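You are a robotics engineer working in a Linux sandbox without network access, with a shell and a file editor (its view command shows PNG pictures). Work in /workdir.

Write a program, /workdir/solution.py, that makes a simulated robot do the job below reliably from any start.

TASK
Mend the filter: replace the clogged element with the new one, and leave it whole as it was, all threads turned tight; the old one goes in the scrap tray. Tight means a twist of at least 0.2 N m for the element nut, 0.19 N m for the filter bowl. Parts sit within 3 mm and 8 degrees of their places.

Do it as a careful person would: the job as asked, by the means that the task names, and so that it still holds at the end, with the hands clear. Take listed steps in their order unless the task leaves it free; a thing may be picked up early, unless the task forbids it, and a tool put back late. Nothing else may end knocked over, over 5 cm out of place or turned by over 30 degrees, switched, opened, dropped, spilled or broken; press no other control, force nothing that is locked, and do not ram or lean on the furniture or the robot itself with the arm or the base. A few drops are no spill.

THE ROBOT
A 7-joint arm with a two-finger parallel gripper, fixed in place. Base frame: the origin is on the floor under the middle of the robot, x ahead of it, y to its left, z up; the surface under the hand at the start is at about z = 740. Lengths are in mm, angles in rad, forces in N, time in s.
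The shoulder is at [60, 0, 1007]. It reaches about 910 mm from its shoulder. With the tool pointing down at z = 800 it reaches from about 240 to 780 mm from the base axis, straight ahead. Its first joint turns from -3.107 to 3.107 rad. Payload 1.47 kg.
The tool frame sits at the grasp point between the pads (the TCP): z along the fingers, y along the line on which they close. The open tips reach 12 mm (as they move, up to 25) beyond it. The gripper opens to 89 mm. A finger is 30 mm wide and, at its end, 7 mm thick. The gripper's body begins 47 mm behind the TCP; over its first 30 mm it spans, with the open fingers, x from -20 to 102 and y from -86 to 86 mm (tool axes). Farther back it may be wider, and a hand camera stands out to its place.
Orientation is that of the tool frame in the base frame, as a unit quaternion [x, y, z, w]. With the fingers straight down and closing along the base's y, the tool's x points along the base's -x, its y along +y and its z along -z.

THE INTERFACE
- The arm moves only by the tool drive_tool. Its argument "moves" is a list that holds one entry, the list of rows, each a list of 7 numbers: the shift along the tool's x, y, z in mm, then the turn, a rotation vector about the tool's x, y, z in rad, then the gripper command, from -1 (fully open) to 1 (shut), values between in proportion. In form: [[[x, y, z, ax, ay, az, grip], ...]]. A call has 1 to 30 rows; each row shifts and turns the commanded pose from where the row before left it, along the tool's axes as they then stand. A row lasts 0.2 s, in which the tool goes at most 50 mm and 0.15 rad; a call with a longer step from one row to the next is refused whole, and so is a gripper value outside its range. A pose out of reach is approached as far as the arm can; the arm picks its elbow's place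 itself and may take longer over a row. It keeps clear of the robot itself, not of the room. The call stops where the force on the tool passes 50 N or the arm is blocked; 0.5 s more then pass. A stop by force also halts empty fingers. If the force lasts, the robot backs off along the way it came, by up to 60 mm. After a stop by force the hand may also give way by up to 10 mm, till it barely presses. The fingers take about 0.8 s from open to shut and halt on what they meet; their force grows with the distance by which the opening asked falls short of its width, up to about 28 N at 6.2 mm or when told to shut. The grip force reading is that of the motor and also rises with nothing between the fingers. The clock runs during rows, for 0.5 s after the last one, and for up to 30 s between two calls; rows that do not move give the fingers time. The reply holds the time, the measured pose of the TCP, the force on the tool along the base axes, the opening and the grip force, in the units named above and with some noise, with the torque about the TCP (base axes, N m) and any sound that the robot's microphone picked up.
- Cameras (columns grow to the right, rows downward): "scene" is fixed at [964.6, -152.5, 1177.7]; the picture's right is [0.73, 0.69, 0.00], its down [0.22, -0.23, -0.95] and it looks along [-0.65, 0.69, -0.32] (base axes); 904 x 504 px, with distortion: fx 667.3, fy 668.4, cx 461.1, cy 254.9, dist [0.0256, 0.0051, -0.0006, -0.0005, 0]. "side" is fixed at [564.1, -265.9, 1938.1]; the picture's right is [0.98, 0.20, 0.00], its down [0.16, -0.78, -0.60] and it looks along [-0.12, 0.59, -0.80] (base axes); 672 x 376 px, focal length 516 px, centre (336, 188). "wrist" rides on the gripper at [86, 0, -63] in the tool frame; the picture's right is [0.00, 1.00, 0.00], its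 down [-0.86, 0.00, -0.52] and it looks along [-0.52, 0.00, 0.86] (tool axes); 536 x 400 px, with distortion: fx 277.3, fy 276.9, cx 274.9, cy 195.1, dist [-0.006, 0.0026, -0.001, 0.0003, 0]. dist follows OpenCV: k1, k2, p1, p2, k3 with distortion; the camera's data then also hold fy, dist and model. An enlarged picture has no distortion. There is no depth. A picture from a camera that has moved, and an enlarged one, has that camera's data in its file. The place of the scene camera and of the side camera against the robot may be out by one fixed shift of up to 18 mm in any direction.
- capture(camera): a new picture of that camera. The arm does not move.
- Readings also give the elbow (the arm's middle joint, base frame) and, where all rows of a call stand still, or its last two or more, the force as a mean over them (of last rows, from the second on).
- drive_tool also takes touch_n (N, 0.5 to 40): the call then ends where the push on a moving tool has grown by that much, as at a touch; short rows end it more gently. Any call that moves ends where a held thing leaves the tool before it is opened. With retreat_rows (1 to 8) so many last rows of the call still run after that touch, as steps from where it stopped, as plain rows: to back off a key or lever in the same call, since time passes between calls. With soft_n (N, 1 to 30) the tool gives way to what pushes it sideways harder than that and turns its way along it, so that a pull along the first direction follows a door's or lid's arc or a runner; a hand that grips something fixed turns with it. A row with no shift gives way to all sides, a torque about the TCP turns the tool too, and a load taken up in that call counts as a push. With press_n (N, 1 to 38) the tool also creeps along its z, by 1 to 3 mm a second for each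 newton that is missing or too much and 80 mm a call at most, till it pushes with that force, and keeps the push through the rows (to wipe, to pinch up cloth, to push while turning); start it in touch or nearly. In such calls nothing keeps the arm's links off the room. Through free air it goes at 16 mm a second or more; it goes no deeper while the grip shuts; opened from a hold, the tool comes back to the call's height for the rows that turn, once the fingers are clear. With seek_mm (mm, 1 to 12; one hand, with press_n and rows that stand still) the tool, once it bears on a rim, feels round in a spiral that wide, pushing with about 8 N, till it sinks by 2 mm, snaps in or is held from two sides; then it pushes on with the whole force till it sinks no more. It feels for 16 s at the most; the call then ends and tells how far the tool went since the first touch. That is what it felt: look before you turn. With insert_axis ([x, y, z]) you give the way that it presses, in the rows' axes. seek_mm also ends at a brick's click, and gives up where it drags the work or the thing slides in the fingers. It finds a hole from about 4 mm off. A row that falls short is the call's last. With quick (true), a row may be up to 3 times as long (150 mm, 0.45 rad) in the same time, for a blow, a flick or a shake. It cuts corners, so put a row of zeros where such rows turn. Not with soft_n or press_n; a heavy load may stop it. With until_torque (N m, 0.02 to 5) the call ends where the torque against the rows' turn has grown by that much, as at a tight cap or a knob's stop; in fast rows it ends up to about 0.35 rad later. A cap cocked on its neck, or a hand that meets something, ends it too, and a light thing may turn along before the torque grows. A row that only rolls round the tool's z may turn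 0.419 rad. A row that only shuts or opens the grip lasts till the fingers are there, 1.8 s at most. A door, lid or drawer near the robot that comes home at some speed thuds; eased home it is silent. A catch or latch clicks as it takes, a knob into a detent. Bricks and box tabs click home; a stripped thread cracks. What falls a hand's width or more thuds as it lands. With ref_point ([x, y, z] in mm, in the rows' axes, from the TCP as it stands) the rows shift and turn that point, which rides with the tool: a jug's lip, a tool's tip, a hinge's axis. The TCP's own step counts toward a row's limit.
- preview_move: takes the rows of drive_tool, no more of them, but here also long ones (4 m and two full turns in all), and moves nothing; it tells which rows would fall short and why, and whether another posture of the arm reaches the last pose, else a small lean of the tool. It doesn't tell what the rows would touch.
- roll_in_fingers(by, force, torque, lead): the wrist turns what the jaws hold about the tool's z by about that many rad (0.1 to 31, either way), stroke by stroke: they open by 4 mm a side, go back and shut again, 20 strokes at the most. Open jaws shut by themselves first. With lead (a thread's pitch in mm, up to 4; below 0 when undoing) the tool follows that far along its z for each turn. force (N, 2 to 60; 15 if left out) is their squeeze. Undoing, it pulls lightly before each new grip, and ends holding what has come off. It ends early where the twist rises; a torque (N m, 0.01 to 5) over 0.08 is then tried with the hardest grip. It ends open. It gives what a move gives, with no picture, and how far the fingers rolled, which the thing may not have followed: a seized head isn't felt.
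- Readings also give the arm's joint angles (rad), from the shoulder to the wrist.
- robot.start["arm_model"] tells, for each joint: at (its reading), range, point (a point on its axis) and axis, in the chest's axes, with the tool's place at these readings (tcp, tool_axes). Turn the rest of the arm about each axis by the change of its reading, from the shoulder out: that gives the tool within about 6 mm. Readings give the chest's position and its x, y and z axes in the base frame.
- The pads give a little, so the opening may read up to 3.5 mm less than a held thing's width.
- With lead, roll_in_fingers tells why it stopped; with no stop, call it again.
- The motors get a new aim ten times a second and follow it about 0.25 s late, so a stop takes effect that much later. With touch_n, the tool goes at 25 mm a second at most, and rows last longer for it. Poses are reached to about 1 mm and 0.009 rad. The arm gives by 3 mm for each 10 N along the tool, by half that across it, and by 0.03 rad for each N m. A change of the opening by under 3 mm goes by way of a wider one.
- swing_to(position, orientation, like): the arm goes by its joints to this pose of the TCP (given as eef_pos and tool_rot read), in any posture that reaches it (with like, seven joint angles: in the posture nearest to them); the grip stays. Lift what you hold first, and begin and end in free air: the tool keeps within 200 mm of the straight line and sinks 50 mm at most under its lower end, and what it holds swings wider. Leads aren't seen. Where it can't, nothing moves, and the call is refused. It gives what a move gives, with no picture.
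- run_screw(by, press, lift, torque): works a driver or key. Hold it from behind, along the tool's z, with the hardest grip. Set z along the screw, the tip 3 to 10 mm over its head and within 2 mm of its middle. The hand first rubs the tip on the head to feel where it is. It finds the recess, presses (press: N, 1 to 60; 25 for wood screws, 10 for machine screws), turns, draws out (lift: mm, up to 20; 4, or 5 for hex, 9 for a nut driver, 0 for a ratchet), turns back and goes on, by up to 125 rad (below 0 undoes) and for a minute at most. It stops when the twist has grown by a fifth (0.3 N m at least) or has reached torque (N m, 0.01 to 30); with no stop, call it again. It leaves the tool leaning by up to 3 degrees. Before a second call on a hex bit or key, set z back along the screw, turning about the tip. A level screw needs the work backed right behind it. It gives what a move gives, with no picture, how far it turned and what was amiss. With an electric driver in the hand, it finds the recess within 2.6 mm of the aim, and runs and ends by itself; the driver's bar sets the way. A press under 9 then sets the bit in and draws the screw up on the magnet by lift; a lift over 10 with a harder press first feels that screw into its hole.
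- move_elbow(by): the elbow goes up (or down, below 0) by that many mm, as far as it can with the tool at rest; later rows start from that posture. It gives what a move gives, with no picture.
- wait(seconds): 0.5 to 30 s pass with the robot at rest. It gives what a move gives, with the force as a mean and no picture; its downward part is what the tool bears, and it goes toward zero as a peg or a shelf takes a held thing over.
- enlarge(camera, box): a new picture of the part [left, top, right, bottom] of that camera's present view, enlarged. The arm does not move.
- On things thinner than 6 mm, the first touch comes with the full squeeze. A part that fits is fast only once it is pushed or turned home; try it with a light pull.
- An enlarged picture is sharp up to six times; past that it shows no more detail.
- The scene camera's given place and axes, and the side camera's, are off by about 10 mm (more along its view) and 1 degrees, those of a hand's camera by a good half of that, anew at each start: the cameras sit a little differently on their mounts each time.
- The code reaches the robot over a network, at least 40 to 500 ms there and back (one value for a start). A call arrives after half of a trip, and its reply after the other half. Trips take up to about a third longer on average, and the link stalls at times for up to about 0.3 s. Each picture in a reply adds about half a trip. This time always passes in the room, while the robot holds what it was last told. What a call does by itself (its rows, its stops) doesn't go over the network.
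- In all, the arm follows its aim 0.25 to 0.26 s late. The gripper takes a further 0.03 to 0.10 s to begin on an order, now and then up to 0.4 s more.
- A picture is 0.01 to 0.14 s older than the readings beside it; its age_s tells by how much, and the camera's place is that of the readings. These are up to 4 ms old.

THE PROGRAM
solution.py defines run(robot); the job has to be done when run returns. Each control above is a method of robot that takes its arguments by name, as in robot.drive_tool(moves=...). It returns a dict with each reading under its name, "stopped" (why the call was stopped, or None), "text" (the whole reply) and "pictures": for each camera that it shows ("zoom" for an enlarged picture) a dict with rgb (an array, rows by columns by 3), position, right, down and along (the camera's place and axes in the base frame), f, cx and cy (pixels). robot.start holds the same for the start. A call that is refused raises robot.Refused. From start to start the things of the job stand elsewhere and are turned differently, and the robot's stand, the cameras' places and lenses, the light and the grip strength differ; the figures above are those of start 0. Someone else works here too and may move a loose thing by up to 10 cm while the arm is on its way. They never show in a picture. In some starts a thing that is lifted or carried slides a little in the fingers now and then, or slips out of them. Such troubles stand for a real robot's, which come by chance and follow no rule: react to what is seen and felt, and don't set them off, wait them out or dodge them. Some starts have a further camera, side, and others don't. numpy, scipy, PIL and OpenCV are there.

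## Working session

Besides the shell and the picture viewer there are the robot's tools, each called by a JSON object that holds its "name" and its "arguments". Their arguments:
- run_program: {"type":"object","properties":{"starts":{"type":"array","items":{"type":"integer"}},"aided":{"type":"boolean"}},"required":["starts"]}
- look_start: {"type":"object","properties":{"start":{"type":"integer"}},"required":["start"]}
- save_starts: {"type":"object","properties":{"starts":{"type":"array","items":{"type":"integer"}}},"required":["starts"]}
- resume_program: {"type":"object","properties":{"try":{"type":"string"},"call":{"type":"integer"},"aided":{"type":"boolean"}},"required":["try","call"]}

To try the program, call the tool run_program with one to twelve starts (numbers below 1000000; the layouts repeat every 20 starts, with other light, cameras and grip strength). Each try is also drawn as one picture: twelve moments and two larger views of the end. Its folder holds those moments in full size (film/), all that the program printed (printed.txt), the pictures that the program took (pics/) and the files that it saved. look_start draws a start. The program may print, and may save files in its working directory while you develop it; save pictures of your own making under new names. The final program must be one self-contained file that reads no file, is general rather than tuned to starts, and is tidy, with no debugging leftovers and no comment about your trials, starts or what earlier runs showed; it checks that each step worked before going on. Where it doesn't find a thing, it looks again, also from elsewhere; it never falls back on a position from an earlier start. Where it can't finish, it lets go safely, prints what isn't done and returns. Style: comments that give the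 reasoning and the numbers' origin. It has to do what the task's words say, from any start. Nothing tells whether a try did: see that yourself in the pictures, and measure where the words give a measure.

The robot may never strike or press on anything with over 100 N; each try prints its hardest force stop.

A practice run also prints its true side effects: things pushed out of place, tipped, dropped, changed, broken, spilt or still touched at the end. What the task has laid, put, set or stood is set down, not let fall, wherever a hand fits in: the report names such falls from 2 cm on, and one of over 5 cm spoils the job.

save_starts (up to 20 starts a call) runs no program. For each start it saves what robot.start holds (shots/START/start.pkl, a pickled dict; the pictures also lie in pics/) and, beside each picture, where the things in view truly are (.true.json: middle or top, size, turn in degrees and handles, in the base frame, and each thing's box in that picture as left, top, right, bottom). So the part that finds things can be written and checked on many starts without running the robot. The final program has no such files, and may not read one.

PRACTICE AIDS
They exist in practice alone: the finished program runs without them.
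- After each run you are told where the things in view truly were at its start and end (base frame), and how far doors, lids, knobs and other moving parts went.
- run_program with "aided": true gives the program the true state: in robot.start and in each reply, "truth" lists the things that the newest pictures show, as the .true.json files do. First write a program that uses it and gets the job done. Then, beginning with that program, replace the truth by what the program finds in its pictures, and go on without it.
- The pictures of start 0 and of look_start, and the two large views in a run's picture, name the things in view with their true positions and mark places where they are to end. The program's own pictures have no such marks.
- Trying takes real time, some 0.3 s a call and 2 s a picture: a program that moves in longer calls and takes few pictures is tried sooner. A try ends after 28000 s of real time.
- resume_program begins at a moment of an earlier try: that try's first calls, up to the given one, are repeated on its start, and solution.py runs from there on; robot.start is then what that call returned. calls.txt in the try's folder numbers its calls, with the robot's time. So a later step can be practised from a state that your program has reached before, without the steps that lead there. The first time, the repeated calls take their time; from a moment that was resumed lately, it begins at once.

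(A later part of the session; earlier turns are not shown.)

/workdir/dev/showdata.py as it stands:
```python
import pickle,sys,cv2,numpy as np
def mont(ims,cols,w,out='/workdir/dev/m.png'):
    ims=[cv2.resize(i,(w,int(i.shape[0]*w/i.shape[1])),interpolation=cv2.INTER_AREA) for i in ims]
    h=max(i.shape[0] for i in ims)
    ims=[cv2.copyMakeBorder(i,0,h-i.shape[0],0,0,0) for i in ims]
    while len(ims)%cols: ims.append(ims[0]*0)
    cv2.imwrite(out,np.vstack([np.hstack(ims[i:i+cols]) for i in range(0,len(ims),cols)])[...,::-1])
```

```bash
cd /workdir; cat src/c_vision.py
```

```text
# ---------------------------------------------------------------- pictures

class View:
    """One picture, free of distortion. mount is the camera's error: a shift (mm) and a turn (mrad)."""

    def __init__(self, picture, mount=(0,) * 6):
        self.f = picture['f']
        self.centre = np.array([picture['cx'], picture['cy']]) - 0.5    # pixel i spans i to i + 1
        self.origin = np.array(picture['position'], float)
        self.axes = np.column_stack([picture['right'], picture['down'], picture['along']])
        self.mount = np.array(mount, float)
        rgb = picture['rgb']
        if 'dist' in picture:
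            lens, ideal = (np.array([[self.f, 0, self.centre[0]], [0, fy, self.centre[1]], [0, 0, 1]])
                           for fy in (picture.get('fy', self.f), self.f))
            rgb = cv2.undistort(rgb, lens, np.array(picture['dist'], float), None, ideal)
        red, green, self.blue = cv2.split(cv2.GaussianBlur(rgb.astype(np.float32), (0, 0), 0.8))
        # The table is greener and brighter than any part, so this always rises outward across an outline.
        self.contrast = 2.5 * green - 1.5 * red
        # Green over red ignores shade: about 0.3 on the table, 0 on grey, -0.4 on brown, -1 on the tray.
        self.hue = np.log((green + 6) / (red + 6))
        self.yellow = np.log((green + 6) / (self.blue + 6))
        teal = self.hue >= min(0.18, np.percentile(self.hue, 90))
        self.table = (self.hue > np.median(self.hue[teal]) - 0.13) & (green > 0.4 * np.median(green[teal]))
        self.red = cv2.blur((self.hue < -0.6).astype(np.float32), (9, 9)) > 0.15    # grown to its blurred rim

    def local(self, points):
        turn = cv2.Rodrigues(self.mount[3:] / 1000)[0]
        return ((points - self.origin) @ self.axes - self.mount[:3]) @ turn

    def project(self, points):
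        q = self.local(points)
        return self.centre + self.f * q[..., :2] / np.maximum(q[..., 2:], 1)

    def scale(self, point):
        """Pixels to a millimetre at that point."""
        return self.f / max(self.local(point)[2], 1)

    def lookup(self, mask, pixels):
        """The mask's values at these pixels, False outside the picture."""
        u, v = np.moveaxis(np.rint(pixels).astype(int), -1, 0)
        rows, columns = mask.shape
        return mask[v.clip(0, rows - 1), u.clip(0, columns - 1)] & (u >= 0) & (u < columns) & (v >= 0) & (v < rows)

    def silhouette(self, shape, pose):
        mask = np.zeros(self.table.shape, np.uint8)
        return cv2.fillConvexPoly(mask, cv2.convexHull(self.project(placed(shape, pose)).astype(np.int32)), 1) > 0

    def outline(self, shape, pose, count):
        """Evenly spread points of the shape that form its outline here, and the outward normals in the picture."""
        pixels = self.project(placed(shape, pose))
        order = cv2.convexHull(pixels.astype(np.float32), returnPoints=False)[:, 0]
        order = np.append(order, order[0])
        sides = np.diff(pixels[order], axis=0)
        run = np.r_[0, np.cumsum(np.hypot(*sides.T))]
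        at = (np.arange(count) + 0.5) / count * run[-1]
        points = np.column_stack([np.interp(at, run, shape[order, k]) for k in range(3)])
        sides = sides[np.searchsorted(run, at) - 1]
        return points, sides[:, ::-1] * [1, -1] / np.hypot(*sides.T)[:, None]

    def edges(self, shape, pose, reach):
        """Outline points with the edge pixel found within reach (mm) of each, its normal, and their share of all."""
        points, normals = self.outline(shape, pose, 96)
        raised = points[:, 2] > 1       # the foot is blurred by its own shadow
        points, normals = points[raised], normals[raised]
        pixels = self.project(placed(points, pose))
        reach = np.ceil(reach * self.scale(placed(shape, pose).mean(axis=0))) + 1
        steps = np.arange(-reach, reach + 0.1, 0.5)
        lines = pixels[:, None] + steps[:, None] * normals[:, None]
        along = normals[:, None, ::-1] * [-1, 1]
        profile = np.mean([map_coordinates(self.contrast, (lines + k * along).T[::-1], order=1, cval=np.nan).T
                           for k in (-1.5, 0, 1.5)], axis=0)
        rise = np.nan_to_num(profile[:, 2:] - profile[:, :-2])
        peak = rise.argmax(axis=1).clip(1, rise.shape[1] - 2)
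        a, b, c = (rise[np.arange(len(peak)), peak + k] for k in (-1, 0, 1))
        shift = steps[peak + 1] + 0.25 * np.clip((a - c) / np.minimum(a - 2 * b + c, -1e-6), -1, 1)
        clear = b > 4                   # grey levels to a pixel; grain stays below that
        return points[clear], (pixels + shift[:, None] * normals)[clear], normals[clear], 1 / max(len(peak), 1)

    def misfit(self, edges, pose):
        """How far (mm) the outline at this pose lies outside each of the edges."""
        points, pixels, normals, _ = edges
        world = placed(points, pose)
        return np.sum((self.project(world) - pixels) * normals, axis=1) * self.local(world)[:, 2] / self.f

    def agreement(self, shape, pose, tolerance=0.4):
        """How well edges within the tolerance (mm) pin the outline in its least held direction; a full circle gives 1."""
        edges = _, _, normals, share = self.edges(shape, pose, 3 * tolerance)
        normals = normals[np.abs(self.misfit(edges, pose)) < tolerance]
        return 2 * share * np.linalg.eigvalsh(normals.T @ normals)[0]


def search(view, shape, yaws, coloured, spots, z):
    """Rough poses, best first, with the thing's colour just inside its outline and table just outside.

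    spots are the middles of 48 mm tiles; within a tile the outline is only shifted, not drawn anew.
    """
    step = np.clip(np.ptp(shape[:, 1]) / 12, 2.4, 6)
    offsets = grid(*[np.arange(-24 + step / 2, 24, step)] * 2, (0,))
    covered = ~view.table
    matches = []
    for spot in spots:
        middle = np.r_[spot, z + shape[:, 2].mean()]
        pixels = view.project(middle + offsets)
        if not view.lookup(covered, pixels).any():
            continue
        shifts = pixels - view.project(middle)
        margin = max(step * view.scale(middle), 2)
        best = (0, None)
        for yaw in yaws:
            pose = np.r_[spot, z, yaw]
            points, normals = view.outline(shape, pose, 40)
            pixels = view.project(placed(points, pose)) + shifts[:, None]
            # The narrow margin centres the match, the wide one forgives the grid's coarseness.
            score = np.mean([view.lookup(coloured, pixels - k * margin * normals)
                             & view.lookup(view.table, pixels + k * margin * normals) for k in (0.6, 1.6)], axis=(0, 2))
            if score.max() > best[0]:
                best = (score.max(), pose + np.r_[offsets[score.argmax()], 0])
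        if best[0] > 0.4:       # things partly hidden by another still reach this
            matches.append(best)
    return sorted(matches, key=lambda match: -match[0])


def fit(sights, values, reaches, prior):
    """Adjust values until outlines lie on the pictures' edges, looking less far (mm) in each round.

    sights(values) lists (view, shape, pose). prior is the spread expected of each value; it only
    matters for what the pictures leave open.
    """
    first = values = np.array(values, float)
    for reach in reaches:
        found = [view.edges(shape, pose, reach) for view, shape, pose in sights(values)]
        width = max(reach / 6, 0.12)    # edges further off than this count less and less

        def residuals(trial):
            misfits = [view.misfit(edges, pose) for (view, _, pose), edges in zip(sights(trial), found)]
            return np.concatenate(misfits + [0.1 * (trial - first) / prior])

        values = least_squares(residuals, values, loss='cauchy', f_scale=width, x_scale=prior).x
    return values


def fit_pose(view, shape, pose, reaches=(8, 4, 2, 1)):
    """Refine place and yaw of a thing whose height is known."""
    def posed(values):
        return pose + np.insert(values, 2, 0)

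    return posed(fit(lambda values: [(view, shape, posed(values))], np.zeros(3), reaches, np.array([10, 10, 0.1])))
```

```bash
cd /workdir; cat src/d_arm.py
```

```text
# ---------------------------------------------------------------- the arm

SHOULDER = np.array([60, 0])
TURN = 2.4          # the hand's usual turn: camera toward the robot, wrist 0.7 rad short of its limit
WRIST_LIMIT = 2.8   # the greatest turn used


def polar(position):
    """Distance and bearing from the axis of the arm's first joint."""
    x, y = np.moveaxis(np.asarray(position)[..., :2] - SHOULDER, -1, 0)
    return np.hypot(x, y), np.arctan2(y, x)


def cartesian(radius, bearing):
    return SHOULDER + radius * np.array([np.cos(bearing), np.sin(bearing)])


def wrapped(angle):
    return (angle + np.pi) % (2 * np.pi) - np.pi


def hand_axes(position, turn, lean=0):
    """Tool axes: fingers down, camera side turned from 'away from the robot', then the fingers swung outward by lean."""
    return Rotation.from_euler('ZYZ', [polar(position)[1], -lean, turn]).as_matrix() * [1, -1, -1]


def lean_to_reach(position):
    """With the fingers down, the stretched arm is a 649 mm arc, 70 mm out, about z = 760; a radian of lean adds 220 mm."""
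    farthest = 70 + np.sqrt(max(649 ** 2 - (position[2] - 760) ** 2, 0))
    return np.clip((polar(position)[0] - farthest) / 220, 0, 0.6)


class Arm:
    """Moves the hand in the coordinates (radius, bearing, z, turn, lean).

    Rows are steps from the commanded pose, which lies off the measured one whenever the arm flexes,
    so the commanded pose is kept here as the aim.
    """

    def __init__(self, robot):
        self.robot = robot
        self.grip = -1
        self.held = None
        self.mount = np.zeros(6)
        self.read(robot.start)
        self.aim = self.measured()
        # The hand camera in the tool frame, to aim enlargements without taking a picture first.
        view = View(robot.start['pictures']['wrist'])
        self.eye = (self.axes.T @ (view.origin - self.position), self.axes.T @ view.axes)
        self.lens = (view.f, view.centre, np.array(view.table.shape[::-1]))

    def read(self, reply):
        self.position = np.array(reply['eef_pos'], float)
        self.axes = Rotation.from_quat(reply['tool_rot']).as_matrix()
        self.joints = list(reply['joint angles'])
        self.opening = reply['opening']
        self.force = np.array(reply.get('mean force', reply['contact_force']), float)
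        self.moment = reply['moment'][2]
        return bool(reply.get('stopped'))

    def measured(self):
        radius, bearing = polar(self.position)
        lean, _, turn = (Rotation.from_euler('z', -bearing) * Rotation.from_matrix(self.axes * [1, -1, -1])).as_euler('YXZ')
        turn = wrapped(turn + self.joints[6]) - self.joints[6]      # unwrapped as the wrist joint is
        return np.array([radius, bearing, self.position[2], turn, -lean])

    def drive(self, steps, **options):
        """Run rows of shift and turn with the present grip. True if something stopped them."""
        rows = [np.round(step, 7).tolist() + [float(self.grip)] for step in steps]
        return any(self.read(self.robot.drive_tool(moves=[rows[k:k + 30]], **options)) for k in range(0, len(rows), 30))

    def rest(self):
        self.drive([np.zeros(6)] * 2)

    def check_hold(self):
        if self.held and self.opening < self.held.width - 6:
            self.held = None
            raise Slipped

    def go(self, goal, speed=200, rate=2, **options):
        """Move the aim evenly to the goal, within that speed (mm/s) and rate (rad/s). True if something stopped it."""
        change = np.abs(goal - self.aim)
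        length = np.linalg.norm(change[:3] * [1, max(goal[0], self.aim[0]), 1])
        angle = change[1] + change[3] + change[4]
        if length or change[4]:
            rate = min(rate, 0.7)       # only a pure roll may turn more than 0.15 rad in a row's 0.2 s
        count = int(max(length / speed, angle / rate) / 0.2) + 1
        frames = []
        for radius, bearing, z, turn, lean in np.linspace(self.aim, goal, count + 1):
            position = np.r_[cartesian(radius, bearing), z]
            frames.append((position, hand_axes(position, turn, lean)))
        steps = [np.r_[axes.T @ (there - here), Rotation.from_matrix(axes.T @ turned).as_rotvec()]
                 for (here, axes), (there, turned) in zip(frames, frames[1:])]
        stopped = self.drive(steps + [np.zeros(6)], **options)
        self.aim = goal
        if stopped:
            self.rest()     # gives the fingers time to shut, should it have been a part slipping out
            self.aim = np.where(change > 1e-6, self.measured(), goal)
        self.check_hold()
        return stopped

    def move(self, position, turn, lean=0, **options):
        """Go on an arc about the robot. The hand leans as asked, or else as its reach needs."""
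        return self.go(np.r_[polar(position), position[2], turn, lean or lean_to_reach(position)], **options)

    def slide(self, z, speed=25, touch=4):
        """Go straight up or down to z and stop at a touch. True if it touched."""
        return self.go(np.r_[self.aim[:2], z, self.aim[3:]], speed, touch_n=touch)

    def roll(self, angle, sink=0, **options):
        """Turn about the upright, in the sense that tightens, and go down by sink meanwhile."""
        return self.go(self.aim - [0, 0, sink, angle, 0], **options)

    def rise(self, z):
        if self.aim[2] < z:
            self.move(np.r_[cartesian(*self.aim[:2]), z], self.aim[3], speed=100)

    def travel(self, position, turn, **options):
        """Up first, then across, more gently with a load; and back again if something is in the way."""
        self.rise(position[2])
        start = self.aim
        if self.move(position, turn, speed=100 if self.held else 200, **options):
            self.go(start)
            raise Blocked('the arm was stopped on its way')

    def settle(self, position, turn, lean=0):
        """Reach a nearby pose exactly: rows end some mm off, a move by the joints within 0.5 mm."""
        if self.move(position, turn, lean, touch_n=5):
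            return False
        orientation = Rotation.from_matrix(hand_axes(position, *self.aim[3:])).as_quat()
        try:
            self.read(self.robot.swing_to(position=[float(x) for x in position], orientation=orientation.tolist(),
                                          like=self.joints))
        except self.robot.Refused:
            pass        # the check below decides whether the rows came close enough
        self.check_hold()
        return np.linalg.norm(self.position - position) < 2.5

    def relax(self):
        """Give way till the tool barely presses: the arm flexes 0.3 mm a newton along the tool, half that across."""
        self.rest()
        self.drive([np.r_[self.axes.T @ self.force * [0.15, 0.15, 0.3], 0, 0, 0], np.zeros(6), np.zeros(6)])
        self.aim = self.measured()
        self.check_hold()

    def seek(self):
        """Feel round for the way on under the held part, and press it home."""
        self.drive([np.zeros(6)] * 3, press_n=8, seek_mm=6)
        self.relax()

    def land(self, z):
        """Go down to a contact expected at z, the last 10 mm slowly. True if it touched."""
        return (self.aim[2] > z + 13 and self.slide(z + 10)) or self.slide(z - 15, speed=7, touch=3)

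    def open(self, width):
        self.held = None
        self.grip = 1 - 2 * min(width, 89) / 89
        self.rest()

    def shut(self, width, tolerance=3.5):
        """Grip hard. True if what is between the fingers has that width; the pads give up to 3.5 mm."""
        self.grip = 1
        self.rest()
        return abs(self.opening - width) < tolerance

    def twist_at_rest(self):
        """A new reading of the twist in the sense of tightening, good to about 0.04 N m."""
        self.drive([np.zeros(6)])
        return self.moment

    def look(self):
        return View(self.robot.capture(camera='wrist')['pictures']['wrist'], self.mount)

    def look_closely(self, points):
        """An enlarged picture of these points, with room for 12 mm of error in their place."""
        (place, axes), (f, centre, size) = self.eye, self.lens
        q = ((points - self.position) @ self.axes - place) @ axes
        depth = np.maximum(q[:, 2:], 20)
        pixels, room = centre + f * q[:, :2] / depth, 12 * f / depth
        low = np.clip((pixels - room).min(axis=0), 0, size - 40)
        high = np.clip((pixels + room).max(axis=0), low + 40, size)
        reply = self.robot.enlarge(camera='wrist', box=[int(x) for x in (*low, *high)])
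        return View(reply['pictures']['zoom'], self.mount)
```

```bash
cd /workdir; cat src/e_job.py
```

```text
# ---------------------------------------------------------------- the job

CELL = 5            # of the map of bare table
TRIES = 5
AGREED = 0.28       # a true outline reaches 0.37 and more, a false one about 0.2 at most
SLACK_TWIST = 0.15  # a running thread takes under 0.05 N m


class Job:
    def __init__(self, robot):
        self.robot = robot
        self.arm = Arm(robot)
        self.table = 740        # as the task gives it; a touch on the filter corrects it
        self.filter = Thing('filter', PLATE, PLATE)
        self.tray = Thing('scrap tray', TRAY, TRAY)
        self.bowl = Part('filter bowl', BOWL, CAP, width=34, hold=101, seat=34, pitch=2, entry=40, twist=0.19)
        self.nut = Part('element nut', NUT, NUT_FACE, width=26, hold=27, seat=82.2, pitch=1, entry=88.2, twist=0.2)
        self.old, self.new = (Part(name, ELEMENT, ELEMENT_RIM, width=29.5, hold=36, seat=44.2, entry=44.2)
                              for name in ('clogged element', 'new element'))
        self.things = (self.filter, self.tray, self.bowl, self.nut, self.old, self.new)
        self.on_filter = {self.bowl, self.nut, self.old}
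        self.dropped = set()
        self.doubtful = []      # parts whose twist could not be shown to be enough
        self.side = np.arange(-900, 901, CELL)
        self.cells = grid(self.side, self.side, (0,))
        self.bare = np.zeros(len(self.cells), bool)

    # ------------------------------------------------------------ finding things

    def go_above(self, spot, turn=TURN, height=195, **options):
        """At this height the fingers clear the whole filter, and the camera the leaning leaflet, at any turn."""
        if self.arm.held:
            height = max(160, self.arm.held.hold + STUD_TIP + 18)    # low, yet clear of stud and nut
        self.arm.travel(np.r_[spot[:2], self.table + height], turn, **options)

    def mark_bare(self, view, mask):
        cells = self.cells + [0, 0, self.table]
        near = np.linalg.norm(cells - view.origin, axis=1) < 550    # further off, a small error reaches far
        self.bare |= near & view.lookup(mask, view.project(cells))

    def look(self):
        view = self.arm.look()
        self.mark_bare(view, cv2.morphologyEx(view.table.astype(np.uint8), cv2.MORPH_OPEN, np.ones((7, 7))) > 0)
        return view

    def others(self, but):
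        """The things that stand on the table, besides that one."""
        return [thing for thing in self.things if thing is not but and thing.pose is not None]

    def matches(self, view, thing):
        """What looks like the thing in this picture, best first: (it or its fallen form, rough pose)."""
        spots = grid(*[np.arange(-800, 900, 48)] * 2)
        spots = spots[(polar(spots)[0] > 200) & (polar(spots)[0] < 840)]
        if isinstance(thing, Part):
            coloured, yaws = ~view.table, np.arange(0, 2 * np.pi if thing is self.bowl else np.pi, np.pi / 12)
            forms = [(thing, [0]), (thing.on_its_side(), yaws)]
        else:
            coloured = ~view.table & (view.red == (thing is self.tray))
            forms = [(thing, np.arange(0, np.pi, np.pi / 20))]
        rough = [(score, form, pose) for form, yaws in forms
                 for score, pose in search(view, form.body, yaws, coloured, spots, self.table)]
        others = self.others(thing) if isinstance(thing, Part) else []
        found = []
        for _, form, pose in sorted(rough, key=lambda match: -match[0]):
            if (not any(other.covers(pose[:3]) for other in others)
                    and all(np.linalg.norm(pose[:2] - at[:2]) > 25 for same, at in found if same is form)):
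                found.append((form, pose))
        return found

    def viewpoints(self, thing):
        """Where to look: its last place, where the fixed cameras see its like, then all over the table."""
        last = thing.pose
        if last is not None:
            yield last, TURN
        for camera in ('scene', 'side'):
            if camera in self.robot.start['pictures']:
                for _, pose in self.matches(View(self.robot.capture(camera=camera)['pictures'][camera]), thing)[:1]:
                    yield pose, TURN
        if last is not None:
            yield last, -1.2
        middle = polar(self.robot.start['eef_pos'] if self.filter.pose is None else self.filter.pose)[1]
        for turn in (TURN, 0):
            for bearing in (0, 0.5, 1, -0.5, -1):
                yield cartesian(480, middle + bearing), turn

    def scan(self, thing, spot, turn):
        """The view from above a spot and the matches in it. The spot may be a wall's, so the empty hand feels its way."""
        with suppress(Blocked):
            self.go_above(spot, turn, **({} if self.arm.held else {'touch_n': 6}))
        view = self.look()
        return view, self.matches(view, thing)

    def worth_a_visit(self, thing, place):
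        """A wall's foot or the table's edge looks much like a small part, but never was bare, and has table on one side only."""
        distance = np.linalg.norm(self.cells[:, :2] - place, axis=1)
        return (not isinstance(thing, Part) or self.is_over(place) or self.bare[distance < 12].all()
                or self.bare[(distance > 50) & (distance < 90)].mean() > 0.58)

    def is_over(self, place):
        return np.linalg.norm(place[:2] - self.arm.position[:2]) < 60

    def sightings(self, thing):
        """Likenesses of the thing, each seen from about above it: (view, form, rough pose)."""
        for spot, turn in self.viewpoints(thing):
            view, matches = self.scan(thing, spot, turn)
            places = [pose[:2] for _, pose in matches if self.worth_a_visit(thing, pose[:2])][:4]
            for k, place in enumerate(places):
                if any(np.linalg.norm(place - earlier) < 40 for earlier in places[:k]):
                    continue
                if not self.is_over(place):
                    view, matches = self.scan(thing, place, turn)
                nearby = [(form, pose) for form, pose in matches
                          if np.linalg.norm(pose[:2] - place) < 60 and self.is_over(place)]
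                # The upright form goes first, since its test is the stricter one.
                for match in sorted(nearby[:3], key=lambda match: match[0].fallen):
                    yield view, *match
        raise Lost(f'the {thing.name} was not found')

    def stands_out(self, view, thing, form, pose):
        """True if this form hides the table, while the table shows round it."""
        gap = distance_transform_edt(~view.silhouette(form.body, pose)) / view.scale(pose[:3])
        known = np.any([view.silhouette(other.body, other.pose) for other in self.others(thing)], axis=0)
        ring = (gap > 4) & (gap < 12) & ~known      # closer in there is its shadow
        pixels = view.project(self.cells + [0, 0, self.table])
        inside, ring, known, table, red = (view.lookup(mask, pixels)
                                           for mask in (gap == 0, ring, known, view.table, view.red))
        # Where it hides what was free table, it has come there since, perhaps up against something.
        free = self.free(thing)
        if (inside & free).sum() > 0.45 * inside.sum():
            ring &= free
        # At a corner of something larger, the table shows on two thirds of the way round at most.
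        return ((inside & (table | known | red & (thing is not self.old))).sum() < 0.35 * inside.sum()
                and (ring & table).sum() > 0.8 * ring.sum())

    def confirm(self, thing, form, pose):
        """Take the thing's exact pose from a close look, if that shows this form of it there."""
        view = self.arm.look_closely(placed(form.body, pose))
        if form.fallen:     # pleats and glass have no crisp edge, so the border of the table's colour serves
            view.contrast = cv2.GaussianBlur(100 * view.table.astype(np.float32), (0, 0), 2)
            pose = fit_pose(view, form.rim, pose, (8, 5, 3))
            shown = self.stands_out(view, thing, form, pose)
        else:
            pose = fit_pose(view, form.rim, pose)
            # A free upright part reaches 0.57 and more, a fallen one 0.42; the hand hides some of the plate.
            shown = view.agreement(form.rim, pose) > (AGREED if thing is self.filter else 0.48)
        if shown and thing is self.old:
            # The new one stands about too. Its pleats have over 0.5 of the table's blue, clogged ones under 0.35.
            top = form.body[form.body[:, 2] > form.height - 0.1]
            pleats = view.silhouette(form.body, pose) & ~view.silhouette(top, pose)
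            shown = np.median(view.blue[pleats]) < 0.44 * np.median(view.blue[view.table])
        if shown:
            thing.pose = form.pose = pose
        return shown

    def find(self, thing):
        """Set the thing's pose from new pictures, and end about above it. Gives the thing, or its fallen form."""
        if thing.pose is not None and thing is not self.tray:
            self.go_above(thing.pose)
            if self.confirm(thing, thing, thing.pose):
                return thing
        for view, form, pose in self.sightings(thing):
            if thing is self.tray:      # its red is proof enough, and it has room to spare
                thing.pose = pose
            elif not self.confirm(thing, form, pose):
                continue
            # What it hides counts as bare; room() adds its footprint again.
            self.mark_bare(view, cv2.dilate(view.silhouette(form.body, pose).astype(np.uint8), np.ones((15, 15))) > 0)
            return form

    def calibrate(self, views, pose):
        """Fit the filter's pose and the hand camera's mount together; plate and cap give two depths."""
        def sights(values):
            plate = np.r_[values[:2], self.table, values[2]]
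            for view in views:
                view.mount = values[3:]
            return [(view, shape, at) for view in views
                    for shape, at in ((PLATE, plate), (CAP, plate + [0, 0, self.bowl.seat, 0]))]

        spread = np.array([20, 20, 0.2, 6, 6, 6, 10, 10, 10])
        values = fit(sights, np.r_[pose[[0, 1, 3]], self.arm.mount], (14, 10, 6, 3, 1.5, 1), spread)
        if np.mean([view.agreement(shape, at) for view, shape, at in sights(values)]) < 0.45:
            return False
        self.filter.pose, self.arm.mount = np.r_[values[:2], self.table, values[2]], values[3:]
        return True

    def survey(self):
        """Find everything before taking the filter apart."""
        for _, _, pose in self.sightings(self.filter):
            views = []
            # Turning the hand parts the mount's error from the filter's place; shifting shows its tilt.
            for turn, shift in ((TURN, (0, 50, 0)), (TURN, (20, -50, 0)), (0.6, (0, 0, 0)), (-1.2, (0, 0, 0))):
                self.go_above(pose[:3] + hand_axes(pose, turn) @ shift, turn, height=205)
                self.look()
                views.append(self.arm.look_closely(placed(np.vstack([PLATE, BOWL + [0, 0, self.bowl.seat]]), pose)))
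            if self.calibrate(views, pose):
                break
        foot = self.feel(self.bowl, slack=15)
        if foot is None:
            raise Failed('the filter is not where it was seen')
        self.table += foot - self.bowl.seat
        self.calibrate(views, self.filter.pose)
        self.bare |= self.filter.covers(self.cells)
        self.find(self.new)
        self.find(self.tray)

    # ------------------------------------------------------------ room on the table

    def free(self, but):
        """The cells that a picture has shown bare, and where nothing has been put since."""
        return self.bare & ~np.any([thing.covers(self.cells) for thing in self.others(but)], axis=0)

    def room(self, points, but):
        """Distance from each point to the nearest cell that isn't free."""
        distance = CELL * distance_transform_edt(self.free(but).reshape(len(self.side), -1))
        return map_coordinates(distance, np.moveaxis((points[..., :2] - self.side[0]) / CELL, -1, 0), order=1)

    def roomiest(self, grips, but, failures=0):
        """Of these (spot, turn, width), the one that leaves most room for fingers, camera and body.

        After failures it is the next best at a clearly different turn, lest the same try be made again.
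        """
        camera, body = grid((60, 110), (-25, 25), (0,)), grid((-20, 20), (-70, 70), (0,))
        hands = [spot[:3] + np.vstack([grid((-16, 0, 16), (-width / 2 - 21, width / 2 + 21), (0,)), camera, body])
                 @ hand_axes(spot, turn).T for spot, turn, width in grips]
        room = self.room(np.array(hands), but)
        score = (3 * room[:, :6].min(axis=1).clip(0, 15) + 2 * room[:, 6:10].min(axis=1).clip(0, 10)
                 + room[:, 6:].clip(0, 40).mean(axis=1))
        # A leaning hand should close on a level line.
        score -= [0.3 * abs(turn - TURN) + 100 * lean_to_reach(spot) * abs(np.sin(turn)) for spot, turn, _ in grips]
        ranked = []
        for k in np.argsort(-score):
            if all(abs(grips[k][1] - turn) > 0.5 for _, turn, _ in ranked):
                ranked.append(grips[k])
        return ranked[failures % len(ranked)]

    def best_turn(self, spot, part, but, failures=0):
        return self.roomiest([(spot, turn, part.width) for turn in np.linspace(-TURN, TURN, 25)], but, failures)[1]

    def free_spot(self, but, reach=(330, 620), extent=(0,)):
        """The spot nearest to the hand with 100 mm of room, else the roomiest within that reach.

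        extent names the points that need this room, by how much further from the robot they are.
        """
        radius, bearing = polar(self.cells)
        within = (radius > reach[0]) & (radius < reach[1])
        cells, outward = self.cells[within], np.c_[np.cos(bearing), np.sin(bearing)][within]
        room = self.room(np.array([cells[:, :2] + further * outward for further in extent]), but).min(axis=0)
        way = np.linalg.norm(cells[:, :2] - self.arm.position[:2], axis=1)
        return cells[np.argmax(room.clip(0, 100) - 0.1 * way)] + [0, 0, self.table]

    # ------------------------------------------------------------ handling parts

    def hover(self, part, foot, turn):
        """Bring the open fingers just above a part. True if nothing was in their way."""
        self.arm.open(part.width + 22)
        return self.arm.settle(foot[:3] + [0, 0, part.height + TIP + 10], turn)

    def close_in(self, part, foot, turn):
        """Lower the open fingers round a part. True if nothing was in their way."""
        return self.hover(part, foot, turn) and not self.arm.slide(foot[2] + part.hold)

    def still_there(self, part):
        """Someone may have moved the part since it was found."""
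        view = self.arm.look_closely(placed(part.rim, part.pose))
        pose = fit_pose(view, part.rim, part.pose, (4, 2, 1))
        return view.agreement(part.rim, pose) > AGREED and np.linalg.norm(pose[:2] - part.pose[:2]) < 3
< truncated lines 268-399 >
...   form = self.nut_as_it_rests()
            if form.fallen:     # its shadow makes a nut on its rim look turned by up to 0.45 rad
                ready = in_the_open and abs(self.heading(form)) < 0.7
            else:
                ready = in_the_open or not (either_way_up or failures > 1 or lean_to_reach(part.pose[:3] + [0, 0, 130]))
            if failures > 2:
                self.drag_toward(form.pose[:3], self.free_spot(part))
                failures = 0
            elif ready and form.fallen:
                self.tip_up(part, form)
            elif ready and self.grasp(part, self.best_turn(part.pose, part, part, failures)):
                return
            elif not ready and self.lay_out(part, form, failures):
                laid, failures = part.pose[:2], 0
            else:
                failures += 1
        raise Lost(f'the {part.name} could not be picked up')

    def wipe(self, yaw, stations):
        """Draw the fingertips outward, 5 mm over the filter's head, then 6 over its plate. True if they felt something."""
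        turns = yaw - polar(stations)[1]
        ways = [(stations[2], turn, 0) for turn in wrapped(turns[2] + np.array([0, np.pi])) if abs(turn) < WRIST_LIMIT]
        turns += self.roomiest(ways, None)[1] - turns[2]
        self.start_drag(stations[0], turns[0])
        return self.drag(39, stations[1], turns[1]) | self.drag(19, stations[2], turns[2])

    def clear_filter(self):
        """A grey part hardly shows on the grey filter, and no grip fits there; so all sides are wiped, by feel."""
        self.find(self.filter)
        for quarter in range(4):
            yaw = self.filter.pose[3] + quarter * np.pi / 2
            # The 30 mm wide fingers start clear of the boss, step down past head and screws, and end past the plate.
            way = (39, 53, 74) if quarter % 2 else (39, 70, 107)
            for lane in (-28, 28):      # beside the pipe fittings
                for _ in range(3):
                    if not self.wipe(yaw, placed(grid(way, (lane,), (0,)), np.r_[self.filter.pose[:3], yaw])):
                        break

    def patch_in_tray(self):
        """The points, 2 mm apart, of what interrupts the red of the tray's floor; None if that is too small for an element."""
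        self.find(self.tray)
        self.go_above(self.tray.pose, turn=0)       # from here the fingers hide none of it
        view = self.look()
        points = placed(grid(np.arange(-64, 65, 2), np.arange(-44, 45, 2), (TRAY_FLOOR + 15,)), self.tray.pose)
        floor = view.silhouette(points, np.zeros(4))
        greener, yellower = (shade - np.median(shade[floor]) for shade in (view.hue, view.yellow))
        # Sheen on the floor comes close to the pleats' hue, but not to their yellow.
        unlike = ((greener > 0.4) & ~view.table) | ((greener > 0) & (yellower > 0.2))
        patch = points[view.lookup(unlike, view.project(points))]
        return patch if len(patch) > 80 else None   # an element gives over 200, the empty tray under 20

    def set_down_anew(self, patch):
        """Lift an element that has fallen into the tray, and put it down. False if the fingers didn't fit in beside it."""
        ways = []
        for turn in np.linspace(-TURN, TURN, 25):
            axes = hand_axes(self.tray.pose, turn)
            low, high = np.percentile(patch @ axes, (2, 98), axis=0)
            middle, width = axes @ (low + high) / 2, high[1] - low[1] + 12
            corners = middle + grid((-15, 15), (-width / 2 - 7, width / 2 + 7), (0,)) @ axes.T
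            ways.append(((TRAY.max(axis=0) - np.abs(self.tray.own(corners)))[:, :2].min(), turn, width, middle))
        _, turn, width, middle = max(ways, key=lambda way: way[:2])
        self.go_above(middle, turn)
        self.arm.open(width)
        z = self.table + TRAY_FLOOR + TIP + 8
        gripped = not self.arm.slide(z) and self.arm.shut(36, tolerance=12)     # across, along or slantwise
        if gripped:
            self.arm.slide(z + 12)
            self.arm.land(z)
        self.arm.open(width)
        return gripped

    def fell_into_tray(self):
        """True if the clogged element lies in the tray; it is then set down there properly."""
        patch = self.patch_in_tray()
        for _ in range(TRIES):
            if patch is None or self.set_down_anew(patch):
                break
            self.drag_toward(patch.mean(axis=0), self.tray.pose[:3])
            patch = self.patch_in_tray()
        return patch is not None and self.patch_in_tray() is not None

    # ------------------------------------------------------------ at the filter

    def on_axis(self, height):
        return np.r_[self.filter.pose[:2], self.table + height]

    def feel(self, part, slack=2):
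        """The height of the part's foot on the filter, by a touch on its top; None if it isn't there."""
        if np.linalg.norm(self.arm.position[:2] - self.filter.pose[:2]) > 10:
            self.go_above(self.filter.pose)
        highest, lowest = part.entry + 7 + slack, part.seat - slack     # it may be perched on the stud's tip
        reach = part.height + TIP
        start = self.on_axis(max(highest + part.height, STUD_TIP) + TIP + 5)
        self.arm.rise(start[2])
        self.arm.open(14)       # wide enough to pass the stud, narrow enough to meet every part
        touched = self.arm.settle(start, TURN) and self.arm.slide(self.table + lowest + reach - 2, speed=7, touch=3)
        foot = self.arm.position[2] - reach - self.table
        self.arm.slide(start[2])
        return foot if touched and lowest < foot < highest else None

    def regrip(self, part, turn):
        """Let go, turn the hand and grip again."""
        self.arm.open(part.width + 18)
        self.arm.roll(self.arm.aim[3] - turn)
        if not self.arm.shut(part.width):
            raise Slipped

    def stroke(self, part, angle, limit, press=0):
        """Turn the part from a new grip, following its thread. True if the twist rose to the limit."""
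        self.regrip(part, np.sign(angle) * TURN)
        if press:
            self.arm.roll(0, sink=press)
        stopped = self.arm.roll(angle, sink=angle / (2 * np.pi) * part.pitch, until_torque=limit)
        if press:
            self.arm.roll(0, sink=-press)
        return stopped

    def foot_in_hand(self, part):
        return self.arm.aim[2] - part.hold - self.table

    def comes_away(self):
        """Try a slow pull, far below the filter's weight. True if the gripped part followed."""
        aim, z = self.arm.aim[2], self.arm.position[2]
        self.arm.slide(z + 4.5, speed=4, touch=4)
        if self.arm.position[2] > z + 2.5:
            return True
        self.arm.roll(0, sink=self.arm.aim[2] - aim)
        return False

    def unscrew(self, part):
        """With the open fingers round the part: True once it is gripped and off its thread."""
        if self.foot_in_hand(part) > part.entry - 1:
            self.regrip(part, TURN)
            if not part.pitch or self.comes_away():
                return True
            # Caught by the thread's very start it jams; from further in, one sweep passes that point.
            self.stroke(part, TURN, SLACK_TWIST, press=0.7)
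        while self.foot_in_hand(part) < part.entry + part.pitch:
            tight = self.foot_in_hand(part) < part.seat + 0.7
            stopped = self.stroke(part, -2 * TURN, 1 if tight else SLACK_TWIST)
            # Pull before letting go, since a part left on the thread's start may catch again.
            if self.foot_in_hand(part) > part.entry - 1.5 and self.comes_away():
                return True
            if stopped:
                break
        return False

    def draw_off(self, part):
        """Lift the held part clear of the stud, giving way where it rubs. False if it stays caught."""
        for _ in range(TRIES):
            if not self.arm.slide(self.table + STUD_TIP + 10 + part.hold, touch=5):
                return True
            self.arm.relax()
        self.arm.slide(self.table + part.seat + part.hold, speed=8)
        return False

    def take_off(self, part):
        """Undo the part if it is threaded, and lift it clear. False if it isn't on the filter."""
        for _ in range(TRIES):
            self.find(self.filter)
            foot = self.feel(part)
            if foot is None:
                return False
            if self.close_in(part, self.on_axis(foot), TURN) and self.arm.shut(part.width) and self.unscrew(part):
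                self.arm.held = part
                if self.draw_off(part):
                    return True
            self.arm.open(part.width + 22)
        if part in self.dropped:    # what was felt may be the part hanging askew
            return False
        raise Failed(f'the {part.name} does not come off')

    def fetch(self, part):
        """Get the part into the hand, from wherever it is."""
        if self.arm.held is not part and not (part in self.on_filter and self.take_off(part)):
            self.on_filter.discard(part)
            self.pick_up(part)
        self.on_filter.discard(part)
        part.pose = None

    def lower_onto_filter(self, part):
        """Leave the held part on its seat or the start of its thread. False if it is still held."""
        self.find(self.filter)
        if not self.arm.settle(self.on_axis(STUD_TIP + 8 + part.hold), TURN):
            return False
        z = self.table + part.entry + part.hold
        self.arm.slide(z - 5, speed=8, touch=3)
        for _ in range(3):      # it may stop on the stud's tip, and again on the shoulder below
            if self.arm.position[2] > z + 2.5:
                self.arm.seek()
        astray = np.linalg.norm(self.arm.position[:2] - self.filter.pose[:2]) > 6.5
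        # A part that resists a pull has caught its thread, at whatever height the fingers hold it.
        if (astray or abs(self.arm.position[2] - z) > 2.5) and (not part.pitch or self.comes_away()) and self.draw_off(part):
            return False
        self.on_filter.add(part)
        self.arm.open(part.width + 22)
        return True

    def screw_home(self, part):
        """Run the part from the start of its thread down to its seat. False if it doesn't get there."""
        foot = self.feel(part)
        if foot is None or not self.close_in(part, self.on_axis(foot), TURN):
            return False
        stopped = self.stroke(part, 2 * TURN, SLACK_TWIST, press=1)
        if self.comes_away():
            self.arm.land(self.table + foot + part.hold)
            return False
        while not stopped and self.foot_in_hand(part) > part.seat - 1:
            stopped = self.stroke(part, 2 * TURN, SLACK_TWIST)
        return True

    def tighten(self, part):
        """Turn on slowly until the twist holds at twice what is asked.

        The fingers slip over the nut's knurl at some 0.3 N m; each of its corners then takes it a little further.
        """
        if not self.close_in(part, self.on_axis(part.seat), TURN):
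            return False
        zero = np.mean([self.arm.twist_at_rest() for _ in range(8)])
        if not self.arm.shut(part.width):
            return False
        twists, best, aim = [0], 0, 2 * part.twist
        while best < aim and len(twists) <= 80:     # the 4.8 rad of one stroke
            if twists[-1] < aim:
                self.arm.roll(0.06, rate=0.03, until_torque=part.twist)     # the bowl ends at a hard stop
                twists.append(self.arm.moment - zero)
            else:
                twists.append(self.arm.twist_at_rest() - zero)
            best = max(best, sum(twists[-4:]) / 4)  # a mean of four halves the noise
        print(f'{part.name}: {best:.2f} N m measured, {part.twist} asked')
        if best < part.twist:
            self.doubtful.append(part.name)
        return True

    # ------------------------------------------------------------ the steps

    def remove(self, part):
        self.fetch(part)
        self.park()
        return True

    def discard(self, part):
        if part in self.dropped and not self.arm.held and self.fell_into_tray():
            return True
        self.fetch(part)
        self.find(self.tray)
        turn = self.best_turn(self.tray.pose, part, self.tray)
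        return self.set_down(self.tray.pose, turn, TRAY_FLOOR) and self.patch_in_tray() is not None

    def fit_on(self, part):
        self.fetch(part)
        if not self.lower_onto_filter(part):
            self.park()     # a new grip holds it centred and upright again
            return False
        done = not part.pitch or self.screw_home(part)
        self.arm.open(part.width + 22)
        foot = self.feel(part)
        # Only a part that is down on its seat is tightened, never one that binds on a crossed thread.
        done = done and foot is not None and foot < part.seat + 1.2 and (not part.pitch or self.tighten(part))
        self.arm.open(part.width + 22)
        return done

    def attempt(self, step, part):
        """Repeat a step until it has worked."""
        wipes = 0
        for _ in range(2 * TRIES):
            try:
                if step(part):
                    return
                continue
            except Slipped:
                print(f'the {part.name} slipped out of the fingers')
                self.dropped.add(part)
                part.pose = np.r_[self.arm.position[:2], self.table, 0]
            except Lost:
                if self.arm.held or part not in self.dropped or wipes == 2:
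                    raise
                self.clear_filter()
                part.pose, wipes = self.filter.pose, wipes + 1
            self.on_filter.add(part)    # it may have dropped onto the stud; a touch will tell
        raise Failed('too many tries')

    def withdraw(self):
        """Let go safely and take the hand well clear."""
        with suppress(Failed, Slipped):
            if self.arm.held:
                self.park()
        with suppress(Slipped):
            if self.arm.held:
                self.arm.slide(self.table + self.arm.held.hold)     # onto whatever is below
        self.arm.open(self.arm.opening + 16)
        self.arm.rise(self.table + 240)


def run(robot):
    job = Job(robot)
    steps = [('take off the filter bowl', job.remove, job.bowl),
             ('take off the element nut', job.remove, job.nut),
             ('put the clogged element in the scrap tray', job.discard, job.old),
             ('fit the new element', job.fit_on, job.new),
             ('tighten the element nut', job.fit_on, job.nut),
             ('tighten the filter bowl', job.fit_on, job.bowl)]
    try:
        job.survey()
        while steps:
            job.attempt(*steps[0][1:])
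            steps.pop(0)
        print(f'not shown to be tight: {", ".join(job.doubtful)}' if job.doubtful else 'the filter is mended')
    except (Failed, robot.Refused) as trouble:
        print(f'stopped: {trouble}. Not done: ' + '; '.join(words for words, _, _ in steps))
    job.withdraw()
```

```bash
cd /workdir; sed -n 262,402p src/e_job.py
```

```text
    def still_there(self, part):
        """Someone may have moved the part since it was found."""
        view = self.arm.look_closely(placed(part.rim, part.pose))
        pose = fit_pose(view, part.rim, part.pose, (4, 2, 1))
        return view.agreement(part.rim, pose) > AGREED and np.linalg.norm(pose[:2] - part.pose[:2]) < 3

    def grasp(self, part, turn):
        """Take hold of an upright part that was just found, on its axis. True if it is in the hand."""
        self.go_above(part.pose, turn)
        if self.hover(part, part.pose, turn) and self.still_there(part) and not self.arm.slide(part.pose[2] + part.hold):
            if self.arm.shut(part.width):
                self.arm.held = part
                return True
            self.arm.open(part.width + 22)
        return False

    def set_down(self, spot, turn, floor=0):
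        """Put the held part on a floor that high over the table. False if it met something else."""
        part = self.arm.held
        self.go_above(spot, turn)
        z = self.table + floor + part.hold
        # A part that has slid or swung in the fingers touches early, but not as early as on the tray's rim.
        if not self.arm.land(z) or self.arm.position[2] > z + 22:
            self.bare &= np.linalg.norm(self.cells[:, :2] - spot[:2], axis=1) > 50
            return False
        part.pose = np.r_[self.arm.position[:2], self.table + floor, 0]
        self.arm.open(part.width + 16)
        self.arm.slide(self.table + floor + part.height + TIP + 15)
        return True

    def park(self):
        part = self.arm.held
        for _ in range(TRIES):
            spot = self.free_spot(part)
            if self.set_down(spot, self.best_turn(spot, part, part)):
                return
        raise Failed('no free place to set a part down')

    # ------------------------------------------------------------ parts that have slipped out

    def heading(self, form):
        """The hand's turn that puts the camera over a fallen part's top; only the bowl's ends are told apart."""
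        turn = wrapped(form.pose[3] - polar(form.pose)[1])
        return turn if form.name == self.bowl.name else wrapped(2 * turn) / 2

    def nut_as_it_rests(self):
        """The nut, or its fallen form if it is upside down.

        Its underside has a hub, 14 mm wide and 4 mm high. If that points up, the fingertips sink past it.
        """
        nut = self.nut
        top = nut.pose[:3] + [0, 0, nut.height + TIP]
        self.arm.open(21)
        if self.arm.settle(top + [0, 0, 10], TURN) and self.arm.land(top[2]) and self.arm.position[2] < top[2] - 2:
            return replace(nut, fallen=True, pose=np.r_[nut.pose[:3], polar(nut.pose)[1]])
        return nut

    def lay_out(self, part, form, failures):
        """Move a part into the open, where the leaning hand has room and reach; if it lies, top away from the robot."""
        heading, length = self.heading(form), np.ptp(form.body[:, 0])
        # Upright it is held from any side; lying it is held across or, if short enough, by its ends.
        if not form.fallen:
            ways = [(angle, form.width) for angle in np.arange(0, np.pi, np.pi / 8)]
        else:
            ways = [(0, form.width)] + [(np.pi / 2, length)] * int(length < 60)
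        # Holding it off its middle keeps the fingers clear of what it may have come to rest against.
        grips = [(form.pose[:3] + shift * length * hand_axes(form.pose, turn)[:, 0], turn, width)
                 for angle, width in ways for turn in wrapped(heading + angle + np.array([0, np.pi]))
                 for shift in (0, 0.2, -0.2) if abs(turn) < WRIST_LIMIT]
        spot, turn, width = self.roomiest(grips, part, failures)
        held = replace(form, width=width)
        self.go_above(spot, turn)
        self.close_in(held, spot, turn)
        if self.arm.position[2] > spot[2] + held.hold + 5:      # a leaning finger's corner touches that much early
            return False
        if not self.arm.shut(width, tolerance=5.5):
            self.arm.open(width + 22)
            return False
        self.arm.held = held
        turn = np.clip(wrapped(turn - heading), -WRIST_LIMIT, WRIST_LIMIT)
        if not any(self.set_down(self.free_spot(part, (400, 490), (-100, 0, 60)), turn) for _ in range(TRIES)):
            raise Failed('no free place to lay a part out')
        part.pose = held.pose
        return True

    def tip_up(self, part, form):
        """Grip the part across with the hand leaning back, tip it nearly a quarter turn and set it down.

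        At leans of -0.55 and 0.92 rad, camera and forearm clear the table, and the fingers' corners reach
        29 and 27 mm down. The pads cover a part that is short of the TCP by about the height of its middle.
        """
        middle, outward = form.height / 2, hand_axes(form.pose, 0)[:, 0]
        short = min(middle, 12)
        above = form.pose[:3] + short * outward + [0, 0, 110]
        self.go_above(above, 0)
        self.arm.open(form.width + 22)
        if self.arm.settle(above, 0, -0.55) and not self.arm.slide(self.table + 31.5) and self.arm.shut(form.width):
            self.arm.held = form
            self.arm.slide(above[2])
            self.arm.move(above, 0, 0.92, touch_n=8)
            self.arm.land(self.table + max(np.ptp(form.body[:, 0]) / 2 + short, 27))
            part.pose = np.r_[(above + (31.5 - middle) * outward)[:2], self.table, 0]
        self.arm.open(form.width + 16)
        self.arm.slide(above[2] + 50)
        self.arm.move(above + [0, 0, 50], 0)

    def drag(self, level, goal, turn):
        """Lower the fingertips to that level and draw them to the goal. True if they came down on something.

        They push what lies ahead of them, and take what lies under them along with about 5 N.
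        """
        touched = self.arm.slide(self.table + level + TIP, touch=3)
        if touched:
            self.arm.roll(0, sink=1.5)
        self.arm.move(np.r_[goal[:2], self.arm.aim[2]], turn, touch_n=10)
        return touched

    def start_drag(self, spot, turn):
        self.go_above(spot, turn)
        self.arm.open(14)
        self.arm.settle(np.r_[spot[:2], self.table + 185], turn)

    def drag_toward(self, spot, goal):
        """Get a part away from what it lies against, by 60 mm at most. At this turn the hand juts out least."""
        way = (goal - spot)[:2]
        self.start_drag(spot, WRIST_LIMIT)
        self.drag(10, spot[:2] + way * min(1, 60 / max(np.linalg.norm(way), 1)), WRIST_LIMIT)

    def pick_up(self, part):
        """Get a part on the table into the hand, upright; an awkward one is first moved into the open."""
        laid, failures = np.full(2, np.inf), 0
        for _ in range(4 * TRIES):
            form = self.find(part)
            in_the_open = np.linalg.norm(form.pose[:2] - laid) < 70
            either_way_up = form is self.nut and part in self.dropped
            if either_way_up and in_the_open:
                form = self.nut_as_it_rests()
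            if form.fallen:     # its shadow makes a nut on its rim look turned by up to 0.45 rad
                ready = in_the_open and abs(self.heading(form)) < 0.7
            else:
```

```bash
cd /workdir; cat dev/harness.py dev/build.sh; cat dev/t11.py; cat dev/ov.py; ls runs | tail -30; ls dev
```

```text
# ======================= development harness (never part of the final program)
import functools, pickle, traceback
np.set_printoptions(precision=2, suppress=True, linewidth=220)
_L = open('log.txt', 'w'); _S = dict(t=0, truth={}, depth=0, n=0, arm=None); _OV = []
def _log(*a): print(f"{_S['t']:6.1f}", '  ' * _S['depth'], *a, file=_L, flush=True)
def _short(x):
    if isinstance(x, Thing): return x.name + ('/L' if x.fallen else '')
    if isinstance(x, View): return 'view'
    if isinstance(x, np.ndarray): return str(x) if x.size < 10 and x.ndim == 1 else 'arr'
    if isinstance(x, (list, tuple)): return '[' + ','.join(_short(y) for y in x[:4]) + ']'
    if isinstance(x, float): return f'{x:.2f}'
    if callable(x): return x.__name__
    return str(x)[:90]
def _wrap(cls, name, pre=True):
    f = getattr(cls, name)
    @functools.wraps(f)
    def g(self, *a, **k):
        s = name + '(' + ', '.join(_short(x) for x in a) + ')'
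        if pre: _log(s)
        _S['depth'] += 1
        try: r = f(self, *a, **k)
        except BaseException as e:
            _S['depth'] -= 1; _log(name, 'raised', repr(e)); raise
        _S['depth'] -= 1
        arm = self if isinstance(self, Arm) else self.arm
        extra = ''
        if name == 'find':
            t = _S['truth'].get({'filter': 'filter head'}.get(a[0].name, a[0].name)); extra = f'pose {a[0].pose}'
            if t: extra += f" err {a[0].pose[:2] - t.get('centre', t.get('top'))[:2]} true z {t.get('centre', t.get('top'))[2]} tilt {t.get('tilt')}"
        if name == 'patch_in_tray': extra = f'{None if r is None else (len(r), r.mean(0))}'
        if name == 'calibrate': extra = f'mount {arm.mount} pose {self.filter.pose} table {self.table:.2f}'
        if name in ('settle', 'slide', 'shut', 'stroke', 'comes_away', 'seek', 'relax'): extra = f'p {arm.position} aimz {arm.aim[2]:.1f} M {arm.moment} turn {arm.aim[3]:.2f} tilt {arm.axes[:2, 2] * 1000} op {arm.opening} F {_S.get("F")}'
        if (r is not None or extra) and not (name == 'twist' and a[0] == 1): _log(name if pre else s, '->', _short(r), extra)
        return r
    setattr(cls, name, g)
for _n in _JOB_WRAP if '_JOB_WRAP' in globals() else 'survey find pick_up set_down take_off lower_onto_filter screw_home tighten attempt withdraw tip_up lay_out grasp draw_off wipe drag_toward clear_filter set_down_anew'.split():
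    if hasattr(Job, _n): _wrap(Job, _n)
for _n in 'calibrate feel still_there stands_out nut_as_it_rests roomiest free_spot matches patch_in_tray stroke comes_away'.split():
    if hasattr(Job, _n): _wrap(Job, _n, False)
for _n in 'settle slide shut seek relax'.split(): _wrap(Arm, _n, False)
_agree = View.agreement
def _agreement(self, shape, pose, tolerance=0.4):
    r = _agree(self, shape, pose, tolerance); _log(f'agreement {r:.2f} #{_S["n"]}')
    im = self._rgb.copy(); e = self.edges(shape, pose, 3 * tolerance)
    for q in self.project(placed(self.outline(shape, pose, 96)[0], pose)): cv2.circle(im, tuple(int(x) for x in np.rint(q).clip(-999, 9999)), 1, (255, 0, 0), -1)
    for q in e[1][np.abs(self.misfit(e, pose)) < tolerance]: cv2.circle(im, tuple(int(x) for x in np.rint(q)), 1, (0, 255, 0), -1)
    cv2.putText(im, f"{_S['n']} t{_S['t']:.0f} {r:.2f}", (4, 20), 0, 0.7, (255, 255, 0), 2); _S['n'] += 1
    _OV.append(cv2.imencode('.jpg', im[..., ::-1])[1]); return r
View.agreement = _agreement
_vinit = View.__init__
def _init(self, picture, *a):
    _vinit(self, picture, *a); self._rgb = picture['rgb']
View.__init__ = _init
class _Spy:
    def __init__(s, r): _S['spy'] = s; s._r = r; s.start = r.start; s.Refused = r.Refused; s._see('start', r.start)
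    def _see(s, n, r):
        if 'time_s' in r: _S['t'] = r['time_s']
        if 'contact_force' in r: _S['F'] = r.get('mean force', r['contact_force'])
        for t in sorted(r.get('truth') or [], key=lambda t: 'centre' in t): _S['truth'][t['name']] = t
        known = ('time_s', 'eef_pos', 'tool_rot', 'contact_force', 'mean force', 'moment', 'opening', 'grasp_force', 'joint angles', 'elbow', 'joints allow', 'chest', 'stopped')
        extra = [l[:200] for l in r['text'].split('\n') if l and not l.startswith(known + ('stops so far',))] if n not in ('capture', 'enlarge', 'start') else []
        st = r.get('stopped')
        if st and 'left the tool' in st: _log('SLIP at', r['eef_pos'])
        if extra or (st and 'force on the tool changed' not in st): _log('!!', n, st, extra)
    def __getattr__(s, n):
        f = getattr(s._r, n)
        def g(**k):
            r = f(**k); s._see(n, r); return r
        return g
_run = run
def run(robot):
    try: (_experiment if '_experiment' in globals() else _run)(_Spy(robot))
    except Exception: _log(traceback.format_exc()); raise
    finally: pickle.dump(_OV, open('ov.pkl', 'wb'))

def _state(tag):
    r = _S['spy'].capture(camera='scene'); _log(tag, {t['name']: (t.get('centre'), t.get('tilt')) for t in r.get('truth') or [] if 'centre' in t})
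_check = Arm.check_hold
def _check_hold(self):
    try: _check(self)
    except Slipped: _log('SLIPPED', self.position); _state('AFTER SLIP'); raise
Arm.check_hold = _check_hold

_roll = Arm.roll
def _r(self, angle, *a, **k):
    r = _roll(self, angle, *a, **k)
    if 'rate' in k: _log(f'TW {self.moment:.2f} {int(r)} z {self.position[2]}')
    return r
Arm.roll = _r
#!/bin/bash
# build.sh            -> final program;  build.sh dev [extra files] -> with the logging harness
cd /workdir; cat src/[a-e]_*.py > solution.py
if [ "$1" = dev ]; then shift; cat dev/harness.py "$@" >> solution.py; fi
python -c "import ast;ast.parse(open('solution.py').read())"
import re,glob,sys,numpy as np
for run in sys.argv[2:]:
  for f in sorted(glob.glob(f'runs/{run}_start*/log.txt')):
    L=open(f).read().split('\n'); out=[]
    for i,l in enumerate(L):
        if re.search(r'find\((%s)\)'%sys.argv[1],l):
            ag=[]; j=i+1
            while j<len(L) and not re.search(r'find (->|raised)',L[j]):
                m=re.search(r'agreement (\S+)',L[j])
                if m: ag.append(m[1][1:])
                j+=1
            e=re.search(r'err \[\s*(\S+)\s+(\S+?)\s*\]',L[j]) if j<len(L) else None
            out.append(','.join(ag[:5])+(f'({np.hypot(float(e[1]),float(e[2])):.1f})' if e else '(-)'))
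    print(f.split('/')[1],' '.join(out))
import sys,pickle,cv2; sys.path.insert(0,'/workdir/dev')
from showdata import mont
O=pickle.load(open(sys.argv[1]+'/ov.pkl','rb')); idx=[int(x) for x in sys.argv[4:]] or range(len(O))
mont([cv2.imdecode(O[i],1)[...,::-1] for i in idx],int(sys.argv[2]),int(sys.argv[3]))
025_start80
025_start81
025_start83
025_start84
025_start86
025_start87
026_start62
026_start65
026_start74
026_start77
026_start78
026_start79
026_start80
026_start81
026_start83
026_start84
026_start86
026_start87
027_start100
027_start101
027_start102
027_start103
027_start104
027_start105
027_start106
027_start107
027_start108
027_start109
027_start110
027_start111
all_scene.png
all_side.png
all_wrist.png
build.sh
chroma.py
e1.py
e2.py
e3.py
e4.py
e5.py
e6.py
e7.py
e8.py
geo1.py
geo2.py
geo3.py
harness.py
lib0.py
m.png
m1.png
m2.png
m3.png
m_b.png
m_e.png
m_n.png
mont.py
ov.py
pp.py
showdata.py
t1.py
t10.py
t11.py
t2.py
t3.out
t3.py
t4.py
t5.py
t6.py
t7.py
t8.py
t9.py
tab.py
v0.py
x1.py
x2.py
x3.py
x4.py
x5.py
x6.py
x7.py
x8.py
```

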